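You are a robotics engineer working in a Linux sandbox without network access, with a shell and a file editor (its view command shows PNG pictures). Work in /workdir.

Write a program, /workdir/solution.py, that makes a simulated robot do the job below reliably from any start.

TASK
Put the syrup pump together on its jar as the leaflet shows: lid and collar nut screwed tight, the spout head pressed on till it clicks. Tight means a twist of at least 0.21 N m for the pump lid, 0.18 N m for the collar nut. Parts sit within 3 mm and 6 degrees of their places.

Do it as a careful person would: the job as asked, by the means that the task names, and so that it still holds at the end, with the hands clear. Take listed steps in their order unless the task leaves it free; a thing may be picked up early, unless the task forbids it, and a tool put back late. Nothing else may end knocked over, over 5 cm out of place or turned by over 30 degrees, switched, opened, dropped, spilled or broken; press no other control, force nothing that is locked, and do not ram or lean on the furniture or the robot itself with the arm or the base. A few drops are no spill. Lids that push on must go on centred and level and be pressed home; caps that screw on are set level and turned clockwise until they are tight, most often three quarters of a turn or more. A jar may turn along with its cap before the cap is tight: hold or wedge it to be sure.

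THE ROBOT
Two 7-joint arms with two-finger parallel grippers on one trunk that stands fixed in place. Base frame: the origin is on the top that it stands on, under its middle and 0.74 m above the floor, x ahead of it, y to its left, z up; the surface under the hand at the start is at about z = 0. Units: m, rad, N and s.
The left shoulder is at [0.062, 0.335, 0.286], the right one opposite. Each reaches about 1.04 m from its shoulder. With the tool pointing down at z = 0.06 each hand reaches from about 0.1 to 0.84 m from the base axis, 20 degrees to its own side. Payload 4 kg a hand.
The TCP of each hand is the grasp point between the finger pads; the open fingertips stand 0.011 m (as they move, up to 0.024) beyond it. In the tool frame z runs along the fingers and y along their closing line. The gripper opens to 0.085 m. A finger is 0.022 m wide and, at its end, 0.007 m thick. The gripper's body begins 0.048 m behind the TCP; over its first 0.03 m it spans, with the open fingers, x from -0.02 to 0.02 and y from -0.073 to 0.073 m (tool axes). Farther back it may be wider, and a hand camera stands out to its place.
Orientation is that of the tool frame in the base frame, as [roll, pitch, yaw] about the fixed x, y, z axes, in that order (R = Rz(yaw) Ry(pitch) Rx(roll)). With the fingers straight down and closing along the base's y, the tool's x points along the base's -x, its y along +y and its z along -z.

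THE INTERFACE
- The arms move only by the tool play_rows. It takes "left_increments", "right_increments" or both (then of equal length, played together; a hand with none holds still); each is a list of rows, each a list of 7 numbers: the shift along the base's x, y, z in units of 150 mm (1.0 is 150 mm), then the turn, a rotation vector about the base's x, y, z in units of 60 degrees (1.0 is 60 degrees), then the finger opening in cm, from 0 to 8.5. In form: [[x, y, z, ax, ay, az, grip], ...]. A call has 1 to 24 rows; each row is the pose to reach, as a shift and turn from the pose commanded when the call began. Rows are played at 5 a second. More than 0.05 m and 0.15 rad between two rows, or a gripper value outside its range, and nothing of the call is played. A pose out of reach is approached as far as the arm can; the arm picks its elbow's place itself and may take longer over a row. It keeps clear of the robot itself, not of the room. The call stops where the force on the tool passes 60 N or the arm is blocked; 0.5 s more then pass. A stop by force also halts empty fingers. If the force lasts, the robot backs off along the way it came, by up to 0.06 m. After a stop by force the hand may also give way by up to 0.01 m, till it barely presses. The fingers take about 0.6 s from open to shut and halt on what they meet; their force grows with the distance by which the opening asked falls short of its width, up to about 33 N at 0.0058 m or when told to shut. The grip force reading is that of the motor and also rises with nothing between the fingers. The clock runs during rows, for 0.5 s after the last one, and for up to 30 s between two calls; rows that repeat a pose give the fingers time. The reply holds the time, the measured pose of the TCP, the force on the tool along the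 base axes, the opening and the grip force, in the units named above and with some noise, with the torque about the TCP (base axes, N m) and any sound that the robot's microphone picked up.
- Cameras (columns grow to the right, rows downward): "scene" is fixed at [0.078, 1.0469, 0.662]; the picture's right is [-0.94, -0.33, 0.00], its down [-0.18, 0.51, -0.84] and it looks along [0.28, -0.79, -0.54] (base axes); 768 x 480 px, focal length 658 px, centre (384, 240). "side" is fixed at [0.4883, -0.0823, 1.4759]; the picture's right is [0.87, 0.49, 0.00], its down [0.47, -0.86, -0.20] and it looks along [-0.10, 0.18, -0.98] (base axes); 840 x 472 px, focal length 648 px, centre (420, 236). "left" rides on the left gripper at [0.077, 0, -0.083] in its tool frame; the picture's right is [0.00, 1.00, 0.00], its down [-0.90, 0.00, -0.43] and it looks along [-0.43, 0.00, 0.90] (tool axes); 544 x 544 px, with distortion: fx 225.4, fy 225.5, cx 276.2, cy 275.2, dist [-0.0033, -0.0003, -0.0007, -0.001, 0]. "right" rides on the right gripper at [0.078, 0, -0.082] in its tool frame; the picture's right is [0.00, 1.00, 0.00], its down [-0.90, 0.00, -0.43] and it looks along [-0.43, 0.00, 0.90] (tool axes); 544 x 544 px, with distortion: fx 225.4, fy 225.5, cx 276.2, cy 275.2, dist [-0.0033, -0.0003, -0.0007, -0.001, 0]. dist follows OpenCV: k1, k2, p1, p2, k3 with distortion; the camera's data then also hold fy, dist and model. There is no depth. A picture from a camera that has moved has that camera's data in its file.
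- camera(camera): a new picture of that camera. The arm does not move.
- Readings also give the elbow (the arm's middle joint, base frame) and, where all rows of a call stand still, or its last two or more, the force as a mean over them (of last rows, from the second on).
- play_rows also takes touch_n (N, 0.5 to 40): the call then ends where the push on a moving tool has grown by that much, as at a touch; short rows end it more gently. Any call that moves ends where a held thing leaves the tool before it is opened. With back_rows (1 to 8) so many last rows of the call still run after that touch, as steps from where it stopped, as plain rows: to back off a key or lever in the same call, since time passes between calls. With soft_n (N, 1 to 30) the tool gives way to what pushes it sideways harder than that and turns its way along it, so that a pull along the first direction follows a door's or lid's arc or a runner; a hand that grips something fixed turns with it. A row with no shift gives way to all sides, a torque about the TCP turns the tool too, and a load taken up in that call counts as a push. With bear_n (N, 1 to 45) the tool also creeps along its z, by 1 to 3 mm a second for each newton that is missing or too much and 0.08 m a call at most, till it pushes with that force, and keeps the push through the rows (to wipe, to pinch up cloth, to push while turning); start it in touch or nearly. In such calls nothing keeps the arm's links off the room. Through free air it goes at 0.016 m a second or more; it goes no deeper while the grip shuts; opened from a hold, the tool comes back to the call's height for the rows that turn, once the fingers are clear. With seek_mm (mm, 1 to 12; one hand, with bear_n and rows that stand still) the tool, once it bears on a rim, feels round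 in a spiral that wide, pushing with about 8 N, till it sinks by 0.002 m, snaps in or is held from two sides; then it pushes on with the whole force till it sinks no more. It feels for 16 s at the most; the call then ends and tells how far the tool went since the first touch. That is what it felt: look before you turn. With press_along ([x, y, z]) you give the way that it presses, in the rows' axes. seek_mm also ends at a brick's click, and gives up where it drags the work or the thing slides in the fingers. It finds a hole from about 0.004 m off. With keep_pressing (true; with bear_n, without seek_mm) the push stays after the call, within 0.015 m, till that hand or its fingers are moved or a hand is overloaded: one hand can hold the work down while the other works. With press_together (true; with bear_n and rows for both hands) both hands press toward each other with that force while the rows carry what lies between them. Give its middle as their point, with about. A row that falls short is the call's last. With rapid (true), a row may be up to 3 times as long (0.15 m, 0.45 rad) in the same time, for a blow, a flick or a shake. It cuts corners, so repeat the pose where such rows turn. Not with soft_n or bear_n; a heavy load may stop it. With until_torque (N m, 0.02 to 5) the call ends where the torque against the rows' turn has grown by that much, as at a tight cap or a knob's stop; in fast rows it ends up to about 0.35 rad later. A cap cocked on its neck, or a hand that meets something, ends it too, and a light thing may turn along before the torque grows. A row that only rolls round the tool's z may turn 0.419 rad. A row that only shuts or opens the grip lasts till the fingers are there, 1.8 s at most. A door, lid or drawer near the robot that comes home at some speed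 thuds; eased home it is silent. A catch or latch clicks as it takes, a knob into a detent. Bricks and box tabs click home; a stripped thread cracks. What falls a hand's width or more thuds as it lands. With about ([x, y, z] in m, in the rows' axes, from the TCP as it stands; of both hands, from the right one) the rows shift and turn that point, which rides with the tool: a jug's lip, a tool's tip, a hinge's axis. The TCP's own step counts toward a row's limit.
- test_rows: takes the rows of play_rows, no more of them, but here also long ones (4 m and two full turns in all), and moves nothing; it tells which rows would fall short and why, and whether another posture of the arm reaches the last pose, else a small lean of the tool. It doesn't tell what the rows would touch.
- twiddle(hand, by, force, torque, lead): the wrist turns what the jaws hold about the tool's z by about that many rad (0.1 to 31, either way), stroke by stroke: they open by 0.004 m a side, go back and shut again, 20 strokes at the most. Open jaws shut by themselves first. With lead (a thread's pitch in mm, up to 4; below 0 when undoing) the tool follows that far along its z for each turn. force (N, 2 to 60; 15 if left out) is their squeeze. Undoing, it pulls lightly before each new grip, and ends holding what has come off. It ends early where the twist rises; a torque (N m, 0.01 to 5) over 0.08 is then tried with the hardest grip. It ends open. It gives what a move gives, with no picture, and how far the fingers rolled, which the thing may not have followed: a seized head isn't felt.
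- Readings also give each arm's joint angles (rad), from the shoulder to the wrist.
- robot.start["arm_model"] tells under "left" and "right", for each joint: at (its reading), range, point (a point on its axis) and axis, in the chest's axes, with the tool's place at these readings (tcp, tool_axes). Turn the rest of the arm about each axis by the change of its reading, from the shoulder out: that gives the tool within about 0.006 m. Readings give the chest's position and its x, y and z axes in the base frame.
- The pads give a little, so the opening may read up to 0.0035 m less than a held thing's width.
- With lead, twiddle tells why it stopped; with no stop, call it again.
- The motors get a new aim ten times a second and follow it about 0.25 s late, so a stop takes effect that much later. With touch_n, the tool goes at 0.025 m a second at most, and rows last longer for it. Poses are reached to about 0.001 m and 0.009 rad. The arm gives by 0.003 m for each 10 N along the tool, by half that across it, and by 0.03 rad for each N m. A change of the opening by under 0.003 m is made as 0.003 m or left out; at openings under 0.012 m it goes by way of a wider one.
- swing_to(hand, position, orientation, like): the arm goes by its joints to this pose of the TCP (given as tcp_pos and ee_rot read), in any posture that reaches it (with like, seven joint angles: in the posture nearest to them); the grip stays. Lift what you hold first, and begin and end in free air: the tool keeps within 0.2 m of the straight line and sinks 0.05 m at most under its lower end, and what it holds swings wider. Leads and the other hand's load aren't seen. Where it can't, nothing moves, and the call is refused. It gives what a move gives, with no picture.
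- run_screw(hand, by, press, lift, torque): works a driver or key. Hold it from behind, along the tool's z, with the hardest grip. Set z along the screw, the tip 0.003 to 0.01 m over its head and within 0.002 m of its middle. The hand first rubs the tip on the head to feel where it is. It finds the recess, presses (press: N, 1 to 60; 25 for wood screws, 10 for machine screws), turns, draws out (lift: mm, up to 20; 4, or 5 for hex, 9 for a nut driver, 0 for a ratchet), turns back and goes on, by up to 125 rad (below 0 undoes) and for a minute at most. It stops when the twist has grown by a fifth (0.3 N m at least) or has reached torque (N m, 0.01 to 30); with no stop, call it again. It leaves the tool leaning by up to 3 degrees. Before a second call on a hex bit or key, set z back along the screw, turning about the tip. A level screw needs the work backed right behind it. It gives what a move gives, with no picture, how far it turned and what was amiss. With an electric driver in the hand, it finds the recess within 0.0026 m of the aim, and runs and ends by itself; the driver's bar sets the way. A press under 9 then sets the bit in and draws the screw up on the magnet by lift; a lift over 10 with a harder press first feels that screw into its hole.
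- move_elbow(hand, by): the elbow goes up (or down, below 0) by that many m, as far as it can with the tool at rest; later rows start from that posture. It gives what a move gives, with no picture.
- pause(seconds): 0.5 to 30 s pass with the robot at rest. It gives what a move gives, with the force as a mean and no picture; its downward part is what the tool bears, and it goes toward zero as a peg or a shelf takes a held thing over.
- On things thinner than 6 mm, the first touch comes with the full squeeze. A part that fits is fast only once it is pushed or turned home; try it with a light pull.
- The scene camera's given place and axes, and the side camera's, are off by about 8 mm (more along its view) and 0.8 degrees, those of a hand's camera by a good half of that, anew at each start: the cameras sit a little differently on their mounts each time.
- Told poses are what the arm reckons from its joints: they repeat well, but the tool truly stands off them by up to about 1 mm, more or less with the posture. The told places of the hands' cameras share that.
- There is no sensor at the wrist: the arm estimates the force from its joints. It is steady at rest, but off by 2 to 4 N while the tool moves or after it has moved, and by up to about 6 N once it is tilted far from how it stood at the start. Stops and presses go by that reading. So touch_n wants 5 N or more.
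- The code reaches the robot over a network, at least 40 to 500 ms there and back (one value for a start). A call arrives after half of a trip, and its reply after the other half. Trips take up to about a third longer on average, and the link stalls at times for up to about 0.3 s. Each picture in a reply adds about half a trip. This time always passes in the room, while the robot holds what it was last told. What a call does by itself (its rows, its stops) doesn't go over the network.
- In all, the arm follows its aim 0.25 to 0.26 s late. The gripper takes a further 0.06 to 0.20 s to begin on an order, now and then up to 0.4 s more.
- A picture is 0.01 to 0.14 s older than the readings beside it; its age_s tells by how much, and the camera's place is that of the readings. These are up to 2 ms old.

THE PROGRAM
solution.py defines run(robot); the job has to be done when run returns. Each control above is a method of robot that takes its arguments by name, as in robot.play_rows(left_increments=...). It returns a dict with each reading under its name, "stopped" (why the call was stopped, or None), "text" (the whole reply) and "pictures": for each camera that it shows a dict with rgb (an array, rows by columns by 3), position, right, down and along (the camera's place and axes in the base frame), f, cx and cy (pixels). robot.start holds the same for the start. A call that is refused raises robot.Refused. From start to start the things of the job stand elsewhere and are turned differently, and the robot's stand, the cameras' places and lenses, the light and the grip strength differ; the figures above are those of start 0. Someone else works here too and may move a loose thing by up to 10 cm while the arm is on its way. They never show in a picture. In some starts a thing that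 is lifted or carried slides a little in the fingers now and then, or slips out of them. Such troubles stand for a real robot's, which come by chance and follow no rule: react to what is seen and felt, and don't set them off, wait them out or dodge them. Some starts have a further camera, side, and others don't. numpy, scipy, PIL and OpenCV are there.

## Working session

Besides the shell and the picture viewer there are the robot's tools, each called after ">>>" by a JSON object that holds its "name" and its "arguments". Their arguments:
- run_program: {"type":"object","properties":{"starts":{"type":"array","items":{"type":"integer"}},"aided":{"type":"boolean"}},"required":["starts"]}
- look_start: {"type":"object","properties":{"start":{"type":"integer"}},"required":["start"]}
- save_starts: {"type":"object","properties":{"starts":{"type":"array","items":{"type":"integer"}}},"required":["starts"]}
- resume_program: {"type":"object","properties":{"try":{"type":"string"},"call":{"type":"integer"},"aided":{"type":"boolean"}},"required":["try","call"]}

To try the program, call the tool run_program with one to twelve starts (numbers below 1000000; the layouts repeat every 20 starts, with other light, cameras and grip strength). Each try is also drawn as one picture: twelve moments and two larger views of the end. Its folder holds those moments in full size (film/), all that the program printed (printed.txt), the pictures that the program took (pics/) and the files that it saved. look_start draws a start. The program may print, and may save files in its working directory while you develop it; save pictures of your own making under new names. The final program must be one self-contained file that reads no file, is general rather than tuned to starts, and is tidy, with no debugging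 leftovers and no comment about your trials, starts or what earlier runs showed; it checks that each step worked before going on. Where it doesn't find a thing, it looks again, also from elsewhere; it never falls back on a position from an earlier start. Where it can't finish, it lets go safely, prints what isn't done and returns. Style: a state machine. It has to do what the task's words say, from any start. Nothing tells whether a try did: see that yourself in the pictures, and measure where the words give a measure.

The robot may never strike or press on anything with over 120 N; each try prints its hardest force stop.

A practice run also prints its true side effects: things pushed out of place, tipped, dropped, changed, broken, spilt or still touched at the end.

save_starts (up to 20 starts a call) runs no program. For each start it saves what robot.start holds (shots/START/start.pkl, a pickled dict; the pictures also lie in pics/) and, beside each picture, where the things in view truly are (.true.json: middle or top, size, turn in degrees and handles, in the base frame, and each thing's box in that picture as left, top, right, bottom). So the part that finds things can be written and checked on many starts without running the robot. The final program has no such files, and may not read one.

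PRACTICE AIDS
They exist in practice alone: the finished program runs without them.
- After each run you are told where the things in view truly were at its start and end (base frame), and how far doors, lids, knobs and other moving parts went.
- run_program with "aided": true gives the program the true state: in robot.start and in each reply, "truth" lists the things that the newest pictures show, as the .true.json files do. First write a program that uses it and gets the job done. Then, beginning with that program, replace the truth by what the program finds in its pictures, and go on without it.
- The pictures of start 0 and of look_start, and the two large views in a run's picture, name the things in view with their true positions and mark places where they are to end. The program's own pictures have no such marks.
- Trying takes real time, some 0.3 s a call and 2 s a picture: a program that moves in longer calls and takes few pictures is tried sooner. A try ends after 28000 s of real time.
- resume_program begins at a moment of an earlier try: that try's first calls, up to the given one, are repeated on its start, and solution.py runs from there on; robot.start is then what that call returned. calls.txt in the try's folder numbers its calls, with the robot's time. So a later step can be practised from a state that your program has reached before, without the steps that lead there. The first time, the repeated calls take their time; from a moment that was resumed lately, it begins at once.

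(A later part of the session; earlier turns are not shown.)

```bash
cd /workdir && wc -l src/*.py && cat src/10_geometry.py src/20_parts.py
```

```text
   134 src/10_geometry.py
   148 src/15_shapes.py
   162 src/20_parts.py
   216 src/30_arm.py
   241 src/40_planner.py
   180 src/50_vision.py
   184 src/60_finding.py
   124 src/65_eyes.py
   171 src/70_holds.py
   450 src/80_job.py
  2010 total
import warnings
from collections import Counter, namedtuple
from functools import partial
from itertools import islice

import cv2
import numpy as np
from scipy import ndimage
from scipy.spatial.transform import Rotation

warnings.filterwarnings("ignore", "Gimbal lock")

# ----------------------------------------------------------------------------
# Geometry: a pose is a 4 x 4 matrix; lengths are in metres, angles in radians
# ----------------------------------------------------------------------------

UP = np.array([0.0, 0.0, 1.0])
DEGREE = np.pi / 180
inverse = np.linalg.inv


class Setback(Exception):
    """A step did not work out; the state machine takes a fresh look and tries again."""


def length(v):
    return np.linalg.norm(v, axis=-1)


def unit(v):
    v = np.asarray(v, float)
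    return v / np.maximum(length(v), 1e-12)[..., None]


def wrap(angle):
    return (angle + np.pi) % (2 * np.pi) - np.pi


def heading(angle):
    return np.stack([np.cos(angle), np.sin(angle), np.zeros_like(angle, float)], axis=-1)


def pose_of(position=(0, 0, 0), axes=np.eye(3)):
    pose = np.eye(4)
    pose[:3, :3], pose[:3, 3] = axes, position
    return pose


def shift(x=0.0, y=0.0, z=0.0):
    return pose_of((x, y, z))


def turn(x=0.0, y=0.0, z=0.0):
    return pose_of(axes=Rotation.from_rotvec((x, y, z)).as_matrix())


def pose_along(position, axis):
    """A pose whose z is the given axis and whose y is level."""
    z = unit(axis)
    y = unit(np.cross(UP, z)) if abs(z[2]) < 0.999999 else np.array([0.0, 1.0, 0.0])
    return pose_of(position, np.column_stack([np.cross(y, z), y, z]))


def yaw_of(pose):
    return np.arctan2(pose[1, 0], pose[0, 0])


def lean_of(pose):
    return np.arccos(np.clip(pose[2, 2], -1, 1))


def transform(pose, points):
    return np.asarray(points) @ pose[:3, :3].T + pose[:3, 3]


def transform_all(poses, points):
    """The points as each pose of a stack places them."""
    return points @ np.swapaxes(poses[:, :3, :3], 1, 2) + poses[:, None, :3, 3]


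def gap(start, end):
    """The shift and the rotation vector that lead from one pose (or stack of poses) to another."""
    rotation = end[..., :3, :3] @ np.swapaxes(start[..., :3, :3], -1, -2)
    return end[..., :3, 3] - start[..., :3, 3], Rotation.from_matrix(rotation).as_rotvec()


def moved(pose, offset, rotation=(0, 0, 0)):
    return pose_of(pose[:3, 3] + offset, Rotation.from_rotvec(rotation).as_matrix() @ pose[:3, :3])


def between(start, end, count):
    """Evenly spaced poses after start, up to and with end."""
    offset, rotation = gap(start, end)
    share = np.arange(1, count + 1)[:, None] / count
    poses = np.tile(np.eye(4), (count, 1, 1))
    poses[:, :3, 3] = start[:3, 3] + share * offset
    poses[:, :3, :3] = Rotation.from_rotvec(share * rotation).as_matrix() @ start[:3, :3]
    return poses


POINT_DOWN = turn(y=np.pi)


class Cylinder:
    """A solid cylinder that stands on the origin of a pose, along its z."""

    def __init__(self, pose, radius, low, high):
        self.pose, self.into, self.radius, self.low, self.high = pose, inverse(pose), radius, low, high

    def hull(self):
        around = self.radius * heading(np.arange(16) * np.pi / 8)
        return transform(self.pose, np.vstack([around + UP * self.low, around + UP * self.high]))

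    def distance(self, points):
        local = transform(self.into, points)
        radial = np.hypot(local[..., 0], local[..., 1]) - self.radius
        axial = np.maximum(self.low - local[..., 2], local[..., 2] - self.high)
        outside = np.hypot(np.maximum(radial, 0), np.maximum(axial, 0))
        return outside + np.minimum(np.maximum(radial, axial), 0)


class Box:
    """A solid box between two corners, in the axes of a pose."""

    def __init__(self, pose, low, high):
        self.pose, self.into, self.low, self.high = pose, inverse(pose), np.array(low), np.array(high)

    def hull(self):
        return transform(self.pose, np.where(list(np.ndindex(2, 2, 2)), self.high, self.low))

    def distance(self, points):
        local = transform(self.into, points)
        beyond = np.maximum(self.low - local, local - self.high)
        return length(np.maximum(beyond, 0)) + np.minimum(beyond.max(axis=-1), 0)


# ----------------------------------------------------------------------------
# The things of the job. A thing's frame has its origin in the middle of its foot, z up as it is built in.
# Dimensions in this table are in mm and degrees.
# ----------------------------------------------------------------------------

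class Thing:
    """Something to find and keep clear of.

    Its first shape is its main body, which has the colour and is twice size wide.
    rests are the ways in which it can lie, as roll and pitch. clarity is the share of its
    edges and colour that a picture can show: polished steel mirrors the top and shows little.
    """

    def __init__(self, name, colour, size, shapes, rests=((0, 0),), solids=(), clarity=0.72):
        self.name, self.colour, self.size, self.shapes, self.clarity = name, colour, size / 1000, shapes, clarity
        self.rests = [turn(y=pitch * DEGREE) @ turn(x=roll * DEGREE) for roll, pitch in rests]
        self.solids = solids or [solid for shape in shapes for solid in shape.solids]
        self.hulls = [hull for shape in shapes for hull in shape.hulls]
        self.corners, self.cloud = np.vstack(self.hulls), np.vstack([shape.skin for shape in shapes])
        coloured = [shapes[0], *[shape for shape in shapes[1:] if isinstance(shape, Wire)]]
        self.skin = np.vstack([shape.skin for shape in coloured])
        self.body = np.vstack([hull for shape in coloured for hull in shape.hulls])
        self.round = all(isinstance(shape, (Lathe, Globe)) for shape in shapes)
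        self.centre = shapes[0].skin.mean(axis=0) * (UP if self.round else 1)
        self.height, self.reach = self.corners[:, 2].max(), length(self.corners - self.centre).max()

    def resting(self, attitude, spot):
        """The pose in which it rests in that attitude, with its centre over the spot."""
        lowest = transform(attitude, self.corners)[:, 2].min()
        return pose_of(spot - transform(attitude, self.centre) * (1, 1, 0) - UP * lowest) @ attitude


class Part(Thing):
    """A part of the pump.

    grips are the width and height of the places to pinch it, the best first. The heights of its foot over
    the top are: release, the highest at which to let go; landing, where it comes to rest; seat, when it is home.
    turns is how often it goes round on its thread from landing to seat.
    """

    def __init__(self, *looks, grips, release, seat, landing=None, turns=0, **more):
        super().__init__(*looks, **more)
        self.grips, self.thread = np.array(grips) / 1000, 2 * np.pi * turns
        self.release, self.seat, self.landing = release / 1000, seat / 1000, (landing or seat) / 1000


def spring_course():
    turns = np.linspace(0, 9, 217)
    return heading(2 * np.pi * turns) * 9.2 + UP * np.interp(turns, (0, 1, 8, 9), (1.1, 2.4, 42.6, 43.9))[:, None]


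def peg(x, radius, top, bore=0):
    return Lathe([(radius, 8), (radius, top), (bore, top), (bore, 8)], shift(x / 1000))


def on_sheet(x, up):
    """A point of the leaflet's sloping sheet, which faces -y."""
    return x, up * np.cos(60 * DEGREE) - 96, up * np.sin(60 * DEGREE) + 1


JAR = Thing("syrup jar", "grey", 54,
            [Lathe([(0, 0), (65, 0), (66, 12), (54, 18), (54, 115), (52.5, 115), (52.5, 8), (0, 8)])])
RACK = Thing("drain rack", "green", 35,
             [*[Panel([(-110, -35, z), (110, -35, z), (110, 35, z), (-110, 35, z)]) for z in (8, 0)],
              peg(85, 12, 54, 6), peg(25, 15, 20, 11.5), peg(-30, 7, 22), peg(-85, 9, 20, 5)])
RACK_SOCKET = shift(0.025, 0, 0.008)
LEAFLET = Thing("leaflet", "white", 100,
                [Panel([on_sheet(-210, 0), on_sheet(210, 0), on_sheet(210, 305), on_sheet(-210, 305)]),
                 Lines([(on_sheet(x, 9), on_sheet(x, 272)) for x in (-101.5, 0, 101.5)]
                       + [(on_sheet(-203, up), on_sheet(203, up)) for up in (96.5, 184.5, 272)])], clarity=0.62)
LEAFLET.solids.append(Box(np.eye(4), (-0.21, 0.045, 0), (0.21, 0.1, 0.24)))

LID = Part("pump lid", "grey", 58,
           [Lathe([(57, 0), (58, 13.3), (25.8, 13.3), (25.8, 27.3), (18.1, 27.3), (18.1, 43.3),
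                   (15.2, 43.3), (15.2, 11), (55, 11), (55, 0)])],
           rests=[(0, 0), (0, 180), (0, 143)], clarity=0.82, grips=[(51.6, 21), (36.2, 36)],
           release=113, landing=111, seat=105, turns=1.5)
BARREL = Part("pump barrel", "white", 15,
              [Lathe([(5, 0), (5, 53.3), (14.1, 63.7), (14.1, 130.3), (18.1, 130.3), (18.1, 139),
                      (12.2, 139), (11, 136), (11, 68), (3, 68), (3, 0)])],
              rests=[(0, 85), (0, 180)], grips=[(28.2, 112), (28.2, 96), (28.2, 80)], release=72, seat=18)
BALL = Part("valve ball", "grey", 6, [Globe(7)], clarity=0.52, grips=[(14, 7)], release=163, seat=84)
SPRING = Part("pump spring", "grey", 10, [Wire(spring_course(), 0.9)], solids=[Cylinder(np.eye(4), 0.0101, 0, 0.045)],
              rests=[(0, 0), (0, 90)], clarity=0.56, grips=[(20.2, 36), (20.2, 26)], release=146, seat=86)
PLUNGER = Part("pump plunger", "black", 9,
               [Lathe([(0, 0), (10.3, 0), (10.3, 15.5), (0, 15.5)]), Lathe([(5, 15.5), (5, 89), (3.4, 92.3), (0, 92.3), (0, 15.5)])],
               rests=[(0, 0), (0, 93)], clarity=0.37, grips=[(10, 78), (10, 60)], release=135, seat=131)
BUSH = Part("guide bush", "blue", 15,
            [Lathe([(10.3, 0), (10.3, 8.1), (16.9, 8.1), (16.9, 11.3), (8.9, 11.3), (8.9, 25), (5.4, 25.3), (5.4, 0)])],
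            rests=[(0, 0), (0, 180), (0, 120), (0, 51)], grips=[(17.8, 19), (33.8, 9.7), (20.6, 1.5)], release=151, seat=149)
NUT = Part("collar nut", "black", 25, [Lathe([(25.3, 0), (25.3, 27.3), (9.9, 27.3), (9.9, 23.4), (20.5, 23.4), (20.5, 0)])],
           rests=[(0, 0), (0, 180), (0, 90)], grips=[(50.6, 22), (50.6, 12), (50.6, 25.5)],
           release=147, landing=145.2, seat=136.3, turns=3)
RING = Part("portion ring", "yellow", 12, [Lathe([(11.8, 0), (11.8, 16.2), (5.4, 16.2), (5.4, 0)])],
            rests=[(0, 0), (0, 90)], grips=[(23.6, 8)], release=200, seat=174)
SPOUT = Part("spout head", "red", 19,
             [Lathe([(16.5, 0), (18.9, 2.2), (18.9, 21.8), (16, 26.3), (0, 26.3), (0, 13), (5, 13), (5, 0)]),
              Wire([(19, 0, 17.2), (71, 0, 16.8), (78.6, 0, 8)], 4.9)],
             rests=[(0, 0), (180, 0), (90, 10), (-90, 10)], grips=[(37.8, 15)], release=221, landing=219, seat=210)

STEPS = [LID, BARREL, BALL, SPRING, PLUNGER, BUSH, NUT, RING, SPOUT]
DRIVEN, IN_BORE = (LID, NUT, SPOUT), (BALL, SPRING)
THINGS = [JAR, LEAFLET, LID, RACK, NUT, BARREL, SPOUT, BUSH, RING, PLUNGER, SPRING, BALL]


class World:
    """Where things are thought to be. stacked holds the parts on the jar, each with its pose on it."""

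    FAR = 0.14

    def __init__(self, arms):
        self.poses, self.stacked = {}, {}
        self.posts = [Cylinder(pose_of(arm.base), 0.05, 0, 0.30) for arm in arms] + [
            Cylinder(np.eye(4), 0.055, 0, 0.1), Box(np.eye(4), (-0.1, -0.04, 0.07), (0.085, 0.04, 0.115)),
            Cylinder(shift(z=0.1) @ turn(y=-15 * DEGREE), 0.03, 0, 1.0)]
        self.top = None
        self.walls = [(np.array([1, 0, 0]), 0.6), (np.array([0, -1, 0]), 0.45)]

    def put(self, thing, pose):
        self.poses[thing] = pose
        if thing is JAR:
            self.poses.update({part: pose @ place for part, place in self.stacked.items()})

    def take(self, thing):
        self.poses.pop(thing, None)
        self.stacked.pop(thing, None)

    def stack(self, part, place):
        self.stacked[part] = place
        self.put(JAR, self.poses[JAR])

    def pump(self):
        """The jar with the turned parts that show on it, as one thing."""
        shapes = [Lathe(shape.outline, place) for part, place in self.stacked.items()
                  for shape in part.shapes if isinstance(shape, Lathe)]
        return Thing(JAR.name, JAR.colour, 1000 * JAR.size, JAR.shapes + shapes)

    def others(self, thing):
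        """The things that may stand in front of it, with their poses."""
        own = [thing, *self.stacked] if thing is JAR else [thing]
        return [(other, pose) for other, pose in self.poses.items() if other not in own]

    def place_wall(self):
        """The room's wall runs along the edge of the top that the leaflet turns its back to."""
        back = self.poses[LEAFLET][:3, 1]
        normal = np.sign(back) * (np.abs(back) == np.abs(back).max())
        self.walls = [(normal, (self.top @ normal[:2]).max() - 0.01)]

    def distance(self, points, skip=(), top=True):
        """How far each point is from the nearest thing, up to FAR."""
        flat = points.reshape(-1, 3)
        room = np.min([*[post.distance(flat) for post in self.posts],
                       *[limit - flat @ normal for normal, limit in self.walls]], axis=0)
        room = np.minimum(room, np.minimum(flat[:, 2], self.FAR) if top else self.FAR)
        for thing, pose in self.poses.items():
            near = np.flatnonzero(length(flat - transform(pose, thing.centre)) < thing.reach + np.maximum(room, 0))
            if thing not in skip and len(near):
                local = transform(inverse(pose), flat[near])
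                room[near] = np.min([room[near], *[solid.distance(local) for solid in thing.solids]], axis=0)
        return room.reshape(points.shape[:-1])
```

```bash
cd /workdir && cat src/80_job.py
```

```text
# ----------------------------------------------------------------------------
# The job: each state is a method that does one step, checks it and returns the next state
# ----------------------------------------------------------------------------

SURVEY_STATIONS = [(0.36, 0.22), (0.33, 0.20), (0.38, 0.24), (0.30, 0.20)]
SURVEY_HEIGHT = 0.36
MAX_SETBACKS, MAX_PLANS, MAX_SEARCHES = 8, 20, 3
LIGHT_TWIST, FIRM_TWIST = dict(bear_n=10, until_torque=0.42), dict(bear_n=16, until_torque=0.62)
BALL_CONTRAST = 0.53


class Job:
    """plan is the move in hand, and inside the pose of the held part in the tool's frame."""

    def __init__(self, robot):
        self.rig = Rig(robot)
        self.world = World(self.rig.arms)
        self.planner = Planner(self.rig, self.world)
        self.chooser = Chooser(self.planner)
        self.eyes = Eyes(self.rig, self.world)
        self.done, self.driven, self.counts, self.turned = [], set(), Counter(), Counter()
        self.plan, self.inside, self.label_read = None, None, False

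    def run(self):
        state = self.survey
        while state:
            try:
                state = state()
            except Setback as setback:
                print(f"{state.__name__}: {setback}")
                state = self.recover if self.count("setbacks") <= MAX_SETBACKS else self.finish

    @property
    def part(self):
        """The part whose turn it is."""
        return STEPS[min(len(self.done), len(STEPS) - 1)]

    def count(self, what):
        """Count one more of something for the present step, and give the sum."""
        self.counts[what, self.part] += 1
        return self.counts[what, self.part]

    # ---- Looking round

    def survey(self):
        """Look at the whole top with both hands, each turned four ways."""
        views, first = [], self.world.top is None
        for arm in reversed(self.rig.arms):
            side, shots = np.sign(arm.base[1]), []
            unwind = -np.sign(arm.joints[6] * arm.axes[6, 2])
            arm.order = FULL_OPENING
            for quarter, (x, y) in enumerate(SURVEY_STATIONS):
                station = shift(x, side * y, SURVEY_HEIGHT) @ turn(z=unwind * quarter * np.pi / 2) @ POINT_DOWN
                try:
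                    self.planner.try_in_turn([(arm, station)], tidy=not first)
                except NoWay:
                    continue
                shots.append(self.eyes.shoot(arm))
            views += self.eyes.develop(arm, shots or [self.eyes.shoot(arm)])
        self.eyes.update(views)
        self.label_read = False
        if first and any(thing not in self.world.poses for thing in THINGS):
            return self.search
        loose = self.part in self.world.poses and self.part not in self.world.stacked
        return self.check if loose and self.on_axis(self.world.poses[self.part]) else self.choose

    def search(self):
        """Look for what is missing from closer by, all over the top."""
        round_ = self.count("searches")
        if round_ > MAX_SEARCHES:
            return self.finish
        views = []
        for spot in top_grid(self.world.top + [(0.14 + 0.06 * round_, 0.06 + 0.06 * round_), (-0.1, -0.05)], 0.27).reshape(-1, 3):
            yaws = SPINS[::3]
            poses = np.array([pose_of(spot + UP * height) @ turn(z=yaw) @ POINT_DOWN for height in (0.28, 0.35) for yaw in yaws])
            try:
                arm = self.planner.visit(self.rig.arms, poses, np.tile(np.cos(yaws - 2.4 * (round_ + len(views))), 2))
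            except NoWay:
                continue
            views.append(self.eyes.look(arm))
        self.eyes.update(views, keep=True)
        return self.choose

    def read_label(self):
        """The spout is to point a quarter turn from the jar's label, so look at the jar from all round."""
        jar, views = self.world.poses[JAR], []
        for arm in self.rig.arms:
            arm.order = FULL_OPENING
        for bearing in np.array([0, 4, 2, 6, 1, 5, 3, 7]) * np.pi / 4:
            choices = [(bearing + aside, distance, height) for aside in (0, 0.3, -0.3)
                       for distance, height in ((0.17, 0.245), (0.12, 0.25), (0.23, 0.28))]
            poses = np.array([pose_of(jar[:3, 3] + heading(angle) * distance + UP * height) @ turn(z=angle + np.pi) @ POINT_DOWN
                              for angle, distance, height in choices])
            try:
                arm = self.planner.visit(self.rig.arms, poses, [abs(angle - bearing) + 5 * height for angle, _, height in choices])
            except NoWay:
                continue
            views.append(self.eyes.look(arm))
            self.confirm(JAR, views[-1:])
            facing = label_bearing(views, self.world.poses[JAR])
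            if facing is not None:
                self.world.put(JAR, pose_of(self.world.poses[JAR][:3, 3]) @ turn(z=facing + np.pi / 2))
                break
        else:
            print("the jar's label could not be seen, so the spout may point another way than in the leaflet")
        self.label_read = True
        return self.choose

    def confirm(self, thing, views):
        """Refit a thing that should be in view, and give how far that moved it."""
        before = self.world.poses[thing]
        pose = self.eyes.refind(thing, views)[1]
        if not self.eyes.is_there(thing, pose, views):
            self.eyes.misses.append((thing, before))
            raise Setback(f"the {thing.name} is not where it was")
        self.world.put(thing, pose)
        return length(transform(pose, thing.corners) - transform(before, thing.corners)).max()

    # ---- Taking a part

    def choose(self):
        """Decide what to take next, with which hand and by which hold."""
        part = self.part
        if len(self.done) == len(STEPS) or self.count("plans") > MAX_PLANS:
            return self.finish
        if JAR not in self.world.poses or part not in self.world.poses:
            return self.search
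        if part is SPOUT and not self.label_read:
            return self.read_label
        if part in self.world.stacked and (part in self.driven or part not in DRIVEN):
            return self.check
        self.plan = self.chooser.to_drive(part) if part in self.world.stacked else self.chooser.to_build(part)
        return self.approach

    @property
    def grasp(self):
        """The tool pose of the planned hold."""
        return self.world.poses[self.plan.part] @ self.plan.hold.pose

    def approach(self):
        """Bring the hand over the part, and go on only if two looks agree on where it is."""
        _, part, arm, hold, target, _ = self.plan
        thing, grasp = JAR if part in self.world.stacked else part, self.grasp
        later = [] if target is None else [shift(z=rise) @ target @ hold.pose for rise in (0, 0.12)]
        arm.order = hold.width + PLAY
        hovers = [grasp @ shift(x, y, -0.07) for x, y in ((-0.035, 0), (-0.02, 0.03), (-0.02, -0.03), (0, 0))]
        hovers = [hover for hover in hovers
                  if self.planner.hand_clearance(between(grasp @ BACK_OFF, hover, 3), arm.order).min() > 0.012]
        hovers = [*self.eyes.rank_sights(arm, hovers, thing)[:2], grasp @ BACK_OFF]
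        try:
            self.planner.park(self.rig.other(arm), [grasp, *later])
            self.planner.try_in_turn([(arm, hover) for hover in hovers], then=[grasp @ BACK_OFF, grasp])
        except NoWay:
            self.chooser.shunned.append((arm, grasp))
            return self.choose
        views = [self.eyes.look(arm)]
        if self.confirm(thing, views) > 0.005:
            return self.choose
        self.rig.insist(self.rig.glide(arm, self.grasp @ BACK_OFF, self.grasp @ shift(z=-0.035)))
        views.append(self.eyes.look(arm))
        if self.confirm(thing, views) > 0.0025 or self.planner.hand_clearance(self.grasp[None], arm.order)[0] < -0.001:
            return self.choose
        return self.grip

    def grip(self):
        """Feel the way in, shut the fingers and check the width."""
        _, part, arm, hold, target, _ = self.plan
        self.rig.insist(self.rig.glide(arm, self.grasp @ shift(z=-0.03)))
        self.rig.glide(arm, self.grasp, step=0.005, touch_n=10)
        arrived = length(gap(arm.pose, self.grasp)[0]) < 0.003
        if arrived:
            self.rig.set_fingers(arm, 0)
        if not (arrived and self.holding()):
            self.chooser.shunned.append((arm, self.grasp))
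            self.let_go()
            raise Setback(f"the fingers did not get hold of the {part.name}")
        if target is None:
            return self.press if part is SPOUT else self.screw
        self.world.take(part)
        self.take_up(inverse(hold.pose))
        return self.lift

    def holding(self):
        return -0.005 < self.plan.arm.opening - self.plan.hold.width < 0.003

    def take_up(self, inside):
        """Note where the held part sits in the tool's frame."""
        points = transform(inside, self.plan.part.cloud[::2])
        self.inside, self.plan.arm.load = inside, np.column_stack([points, np.full(len(points), 0.003)])

    def look_at_load(self):
        """Take a view, and see that the part is still in the fingers and how it sits there."""
        view = self.eyes.look(self.plan.arm)
        if not self.holding():
            raise Setback(f"the {self.plan.part.name} slipped out of the fingers")
        if self.plan.part not in IN_BORE:
            self.take_up(fit_held(self.plan.part, view, self.inside))
        view.block(view.free, [transform(view.tool @ self.inside, hull) for hull in self.plan.part.hulls])
        return view

    def lift(self):
        """Lift the part clear of where it lay."""
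        arm = self.plan.arm
        rise = max(0.02, self.over_pump() - self.foot_height()) if self.on_axis(arm.pose @ self.inside) else 0.02
        self.rig.insist(self.rig.glide(arm, shift(z=rise) @ arm.aim))
        return self.align if self.plan.final else self.set_down

    def on_axis(self, pose, within=0.015):
        return JAR in self.world.poses and length((pose - self.world.poses[JAR])[:2, 3]) < within

    def over_pump(self):
        return self.world.pump().height + 0.012

    def set_down(self):
        """Put the part down in the open."""
        _, part, arm, _, target, _ = self.plan
        down = target @ inverse(self.inside)
        self.planner.park(self.rig.other(arm), [down])
        self.planner.travel(arm, shift(z=0.03) @ down, then=[down, down @ BACK_OFF])
        self.look_at_load()
        self.rig.insist(self.rig.glide(arm, shift(z=0.02) @ target @ inverse(self.inside)))
        self.lower(shift(z=-0.003) @ target @ inverse(self.inside))
        self.world.put(part, target)
        self.let_go()
        return self.choose

    # ---- Building it in

    def tool_for(self, height):
        """The tool pose that holds the part upright on the pump's axis, with its foot at that height."""
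        jar, part = self.world.poses[JAR], self.plan.part
        spin = 0.0 if part is SPOUT else yaw_of(self.plan.target @ self.plan.hold.pose @ self.inside) - yaw_of(jar)
        return jar @ shift(z=height) @ turn(z=spin) @ inverse(self.inside)

    def align(self):
        """Measure the pump and the held part with the same camera, and bring the part over its place."""
        _, part, arm, _, _, _ = self.plan
        if self.count("plans") > MAX_PLANS:
            return self.finish
        over, low = self.tool_for(self.over_pump()), self.tool_for(part.release)
        self.planner.park(self.rig.other(arm), [over, low])
        beside = [moved(over, heading(angle) * distance + UP * 0.02) for angle in SPINS[::3] for distance in (0.05, 0.11, 0.18)]
        beside = [pose for pose in beside
                  if self.planner.hand_clearance(between(over, pose, 4), arm.opening, arm.load).min() > 0.006]
        sights = self.eyes.rank_sights(arm, beside, JAR, [(part, self.inside)])
        self.planner.try_in_turn([(arm, pose) for pose in [*sights[:3], over]], then=[over, low, low @ BACK_OFF])
        views = []
        for tolerance, lower in ((0.005, 0), (0.002, 0.005)):
            views.append(self.look_at_load())
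            if self.confirm(JAR, views) > tolerance:
                return self.align
            self.rig.insist(self.rig.glide(arm, self.tool_for(self.over_pump() - lower)))
        return self.insert

    def lower(self, goal):
        """Feel the way down to the goal, as far as the fingers stay clear."""
        arm = self.plan.arm
        path = between(arm.aim, goal, 80)
        blocked = self.planner.hand_clearance(path, arm.opening + 0.004) < 0.0005
        self.rig.glide(arm, path[max(0, np.argmax(np.r_[blocked, True]) - 1)], step=0.004, touch_n=8)
        if not self.holding():
            raise Setback(f"the {self.plan.part.name} slipped out of the fingers")

    def foot_height(self):
        return (self.plan.arm.pose @ self.inside)[2, 3]

    def insert(self):
        """Lower the part into its place; if it stands too high, feel round for the way in, or measure again."""
        _, part, arm, _, _, _ = self.plan
        highest = part.release + 0.001
        self.lower(self.tool_for(part.landing - 0.003))
        if self.foot_height() > highest:
            self.lower(self.tool_for(part.landing - 0.003))
        if self.foot_height() > highest and self.count("jams") > 1:
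            self.rig.stay(arm, 3, bear_n=8, seek_mm=4, press_along=[0, 0, -1])
            self.lower(shift(z=part.landing - 0.003 - self.foot_height()) @ arm.aim)
        if self.foot_height() <= highest:
            self.world.stack(part, shift(z=part.landing))
            self.inside, arm.load = None, NO_LOAD
            return self.press if part is SPOUT else self.release
        print(f"insert: the {part.name} stands {1000 * (self.foot_height() - part.landing):.0f} mm high")
        self.rig.insist(self.rig.glide(arm, shift(z=self.over_pump() - self.foot_height()) @ arm.aim))
        if self.counts["jams", part] % 3 == 0:
            raise Setback(f"the {part.name} does not go into its place")
        return self.align

    def press(self):
        """Turn the spout head true if it is not, and press it on, harder and harder, till it clicks."""
        arm, jar, askew = self.plan.arm, self.world.poses[JAR], yaw_of(self.world.stacked[SPOUT])
        if abs(askew) > DEGREE:
            self.rig.glide(arm, jar @ turn(z=-askew) @ inverse(jar) @ arm.aim, until_torque=0.42)
        for force in (15, 25, 35, 45, 45):
            if "snap" in self.rig.stay(arm, 6, bear_n=force, press_along=[0, 0, -1])["text"]:
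                break
        self.driven.add(SPOUT)
        return self.release

    def release(self):
        self.let_go()
        return self.check

    def let_go(self):
        """Open the fingers and draw the hand back along them."""
        arm = self.plan.arm
        self.rig.glide(arm, arm.pose)
        self.rig.set_fingers(arm, self.plan.hold.width + PLAY)
        self.inside, arm.load = None, NO_LOAD
        self.rig.glide(arm, arm.aim @ BACK_OFF)

    def screw(self):
        """Turn the part clockwise, stroke by stroke, till it stops and a firmer twist from a fresh grip stops too."""
        _, part, arm, _, _, _ = self.plan
        stops, free, limit = 0, part.thread - 0.7, max(part.thread, self.turned[part]) + np.pi
        while stops < 2:
            if self.turned[part] > limit or self.count("strokes") > 80:
                raise Setback(f"the {part.name} does not get tight")
            if self.free_roll(1) + self.free_roll(-1) < 0.5:
                self.chooser.shunned.append((arm, arm.pose))
                raise Setback(f"the {arm.name} arm has no room to turn the {part.name}")
            careful = stops or self.turned[part] > free - 0.1
            angle = min(self.free_roll(1), 0.5 if careful else free - self.turned[part])
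            stopped = angle > 0.05 and self.twist(angle, 0.022 if careful else ROW_TURN, FIRM_TWIST if stops else LIGHT_TWIST)
            stops = stops + 1 if stopped else 0
            if stops == 1 or stops == 0 and self.free_roll(1) < 0.3:
                self.regrip(min(self.free_roll(-1), max(0.7, part.thread + 0.7 - self.turned[part] - self.free_roll(1))))
        self.driven.add(part)
        return self.release

    def free_roll(self, sense):
        """How far the hand can roll about its own axis, clockwise (1) or back (-1)."""
        arm, planner = self.plan.arm, self.planner
        path = np.array([arm.aim @ turn(z=sense * ROW_TURN * row) for row in range(1, ROWS_PER_CALL + 1)])
        joints = planner.follow(arm, arm.joints[None], path[None])[0][0]
        good = ((arm.slack(joints) > min(0.2, arm.slack(arm.joints) - 0.02))
                & (planner.arm_clearance(arm, joints) > min(0.03, planner.arm_clearance(arm, arm.joints[None])[0] - 0.003))
                & (planner.hand_clearance(path, self.plan.hold.width + PLAY, skip=[JAR, *self.world.stacked]) > 0.008))
        return ROW_TURN * np.argmin(np.r_[good, False])

    def twist(self, angle, step, effort):
        """One stroke, pressing down so that the jar stays; tells whether the torque stopped it.

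        The hand circles the pump's axis as it turns, which tells where that is.
        """
        arm, jar = self.plan.arm, self.world.poses[JAR]
        start, rows = arm.pose, int(np.ceil(angle / step - 1e-6))
        _, reply = self.rig.play(arm, [arm.aim @ turn(z=angle * row / rows) for row in range(1, rows + 1)], **effort)
        self.world.put(JAR, moved(jar, ((start + arm.pose) / 2 - jar)[:3, 3] * (1, 1, 0)))
        self.turned[self.plan.part] += wrap(yaw_of(start) - yaw_of(arm.pose) - 2) + 2
        return "torque" in (reply["stopped"] or "")

    def regrip(self, back):
        """Open, roll back round the pump's axis and grip again."""
        _, part, arm, hold, _, _ = self.plan
        self.rig.glide(arm, arm.pose)
        self.rig.set_fingers(arm, hold.width + PLAY)
        foot = np.interp(self.turned[part], (0, part.thread), (part.landing, part.seat))
        start = self.world.poses[JAR] @ shift(z=foot) @ hold.pose
        start = start @ turn(z=wrap(yaw_of(start) - yaw_of(arm.aim)))
        self.rig.insist(self.rig.glide(arm, start, start @ turn(z=-back / 2), start @ turn(z=-back)))
        self.rig.set_fingers(arm, 0)
        if not self.holding():
            raise Setback(f"the fingers did not shut on the {part.name}")

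    def check(self):
        """See that the part sits where it should; if it does not, it is to be driven home or put in anew."""
        part, views = self.part, []
        height = part.seat if part in self.driven else part.landing
        self.world.stack(part, shift(z=height))
        if part in IN_BORE:
            return self.check_bore
        for attempt in range(3):
            at_hand = attempt == 0 and self.plan and self.on_axis(self.plan.arm.pose, 0.09)
            views.append(self.eyes.look(self.plan.arm) if at_hand else self.look_at_pump(2.1 * attempt))
            self.confirm(JAR, views)
            score, place = self.eyes.find_on_pump(part, height, views)
            offset, rotation = gap(shift(z=np.clip(place[2, 3], height - 0.002, height)), place)
            if score > LIKELY and length(offset) < 0.003 and length(rotation[:3 if part is SPOUT else 2]) < 4 * DEGREE:
                if part in self.driven or part not in DRIVEN:
                    self.done.append(part)
                return self.choose
        print(f"check: the {part.name} is not in its place")
        if score > LIKELY and (part in self.driven or self.turned[part]):
            self.driven.discard(part)
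            self.world.stack(part, shift(z=place[2, 3]) @ turn(z=yaw_of(place)))
            return self.choose
        self.driven.discard(part)
        self.world.take(part)
        if score < LIKELY:
            return self.survey
        self.world.put(part, self.world.poses[JAR] @ place)
        return self.choose

    def check_bore(self):
        """Look straight down the barrel to see that the ball, or the spring round it, lies on its floor."""
        part = self.part
        for attempt in range(2):
            view = self.look_at_pump(np.pi * attempt, down_the_bore=True)
            self.confirm(JAR, [view])
            if (bore_contrast(view, self.world.poses[JAR]) > BALL_CONTRAST) == (part is BALL):
                self.done.append(part)
                return self.choose
        print(f"check: the {part.name} is not in the barrel")
        self.world.take(part)
        return self.survey

    def look_at_pump(self, bearing, down_the_bore=False):
        """A view from above the pump, with the hand over it or else the camera, and turned to a bearing if one is given."""
        arms = [self.plan.arm] if self.plan else self.rig.arms
        top = self.world.poses[JAR] @ shift(z=self.world.pump().height + 0.05)
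        aside = shift(*-self.eyes.mounts[arms[0]][:2, 3], 0.02) if down_the_bore else np.eye(4)
        poses = np.array([top @ turn(z=spin) @ POINT_DOWN @ aside for spin in SPINS[::2]])
        return self.eyes.look(self.planner.visit(arms, poses, np.cos(SPINS[::2] - bearing) * (bearing > 0)))

    # ---- When things go wrong

    def recover(self):
        """Set down what is still held, draw the hand back and take a fresh look."""
        held = self.inside is not None and self.holding()
        if held and self.count("set-downs") < 4:
            plan = self.chooser.to_set_down(self.plan, self.inside)
            if plan:
                self.plan = plan
                self.set_down()
        fell_in = self.inside is not None and self.plan.part in IN_BORE and self.on_axis(self.plan.arm.pose, 0.04)
        self.empty_hand()
        return self.check if fell_in else self.survey

    def empty_hand(self):
        """Let go, but of a carried part only once it is as low as it will go."""
        if self.inside is not None and self.holding():
            self.lower(shift(z=-0.5) @ self.plan.arm.aim)
        if self.plan and self.plan.arm.order == 0:
            self.let_go()

    def finish(self):
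        """Take the hands clear and say what, if anything, is not done."""
        for step in (self.empty_hand, *[partial(self.planner.park, arm) for arm in self.rig.arms]):
            try:
                step()
            except Setback as setback:
                print(f"finish: {setback}")
        missing = [part.name for part in STEPS if part not in self.done]
        print("not done: " + ", ".join(missing) if missing else "the pump is put together")
        return None


def run(robot):
    Job(robot).run()
```

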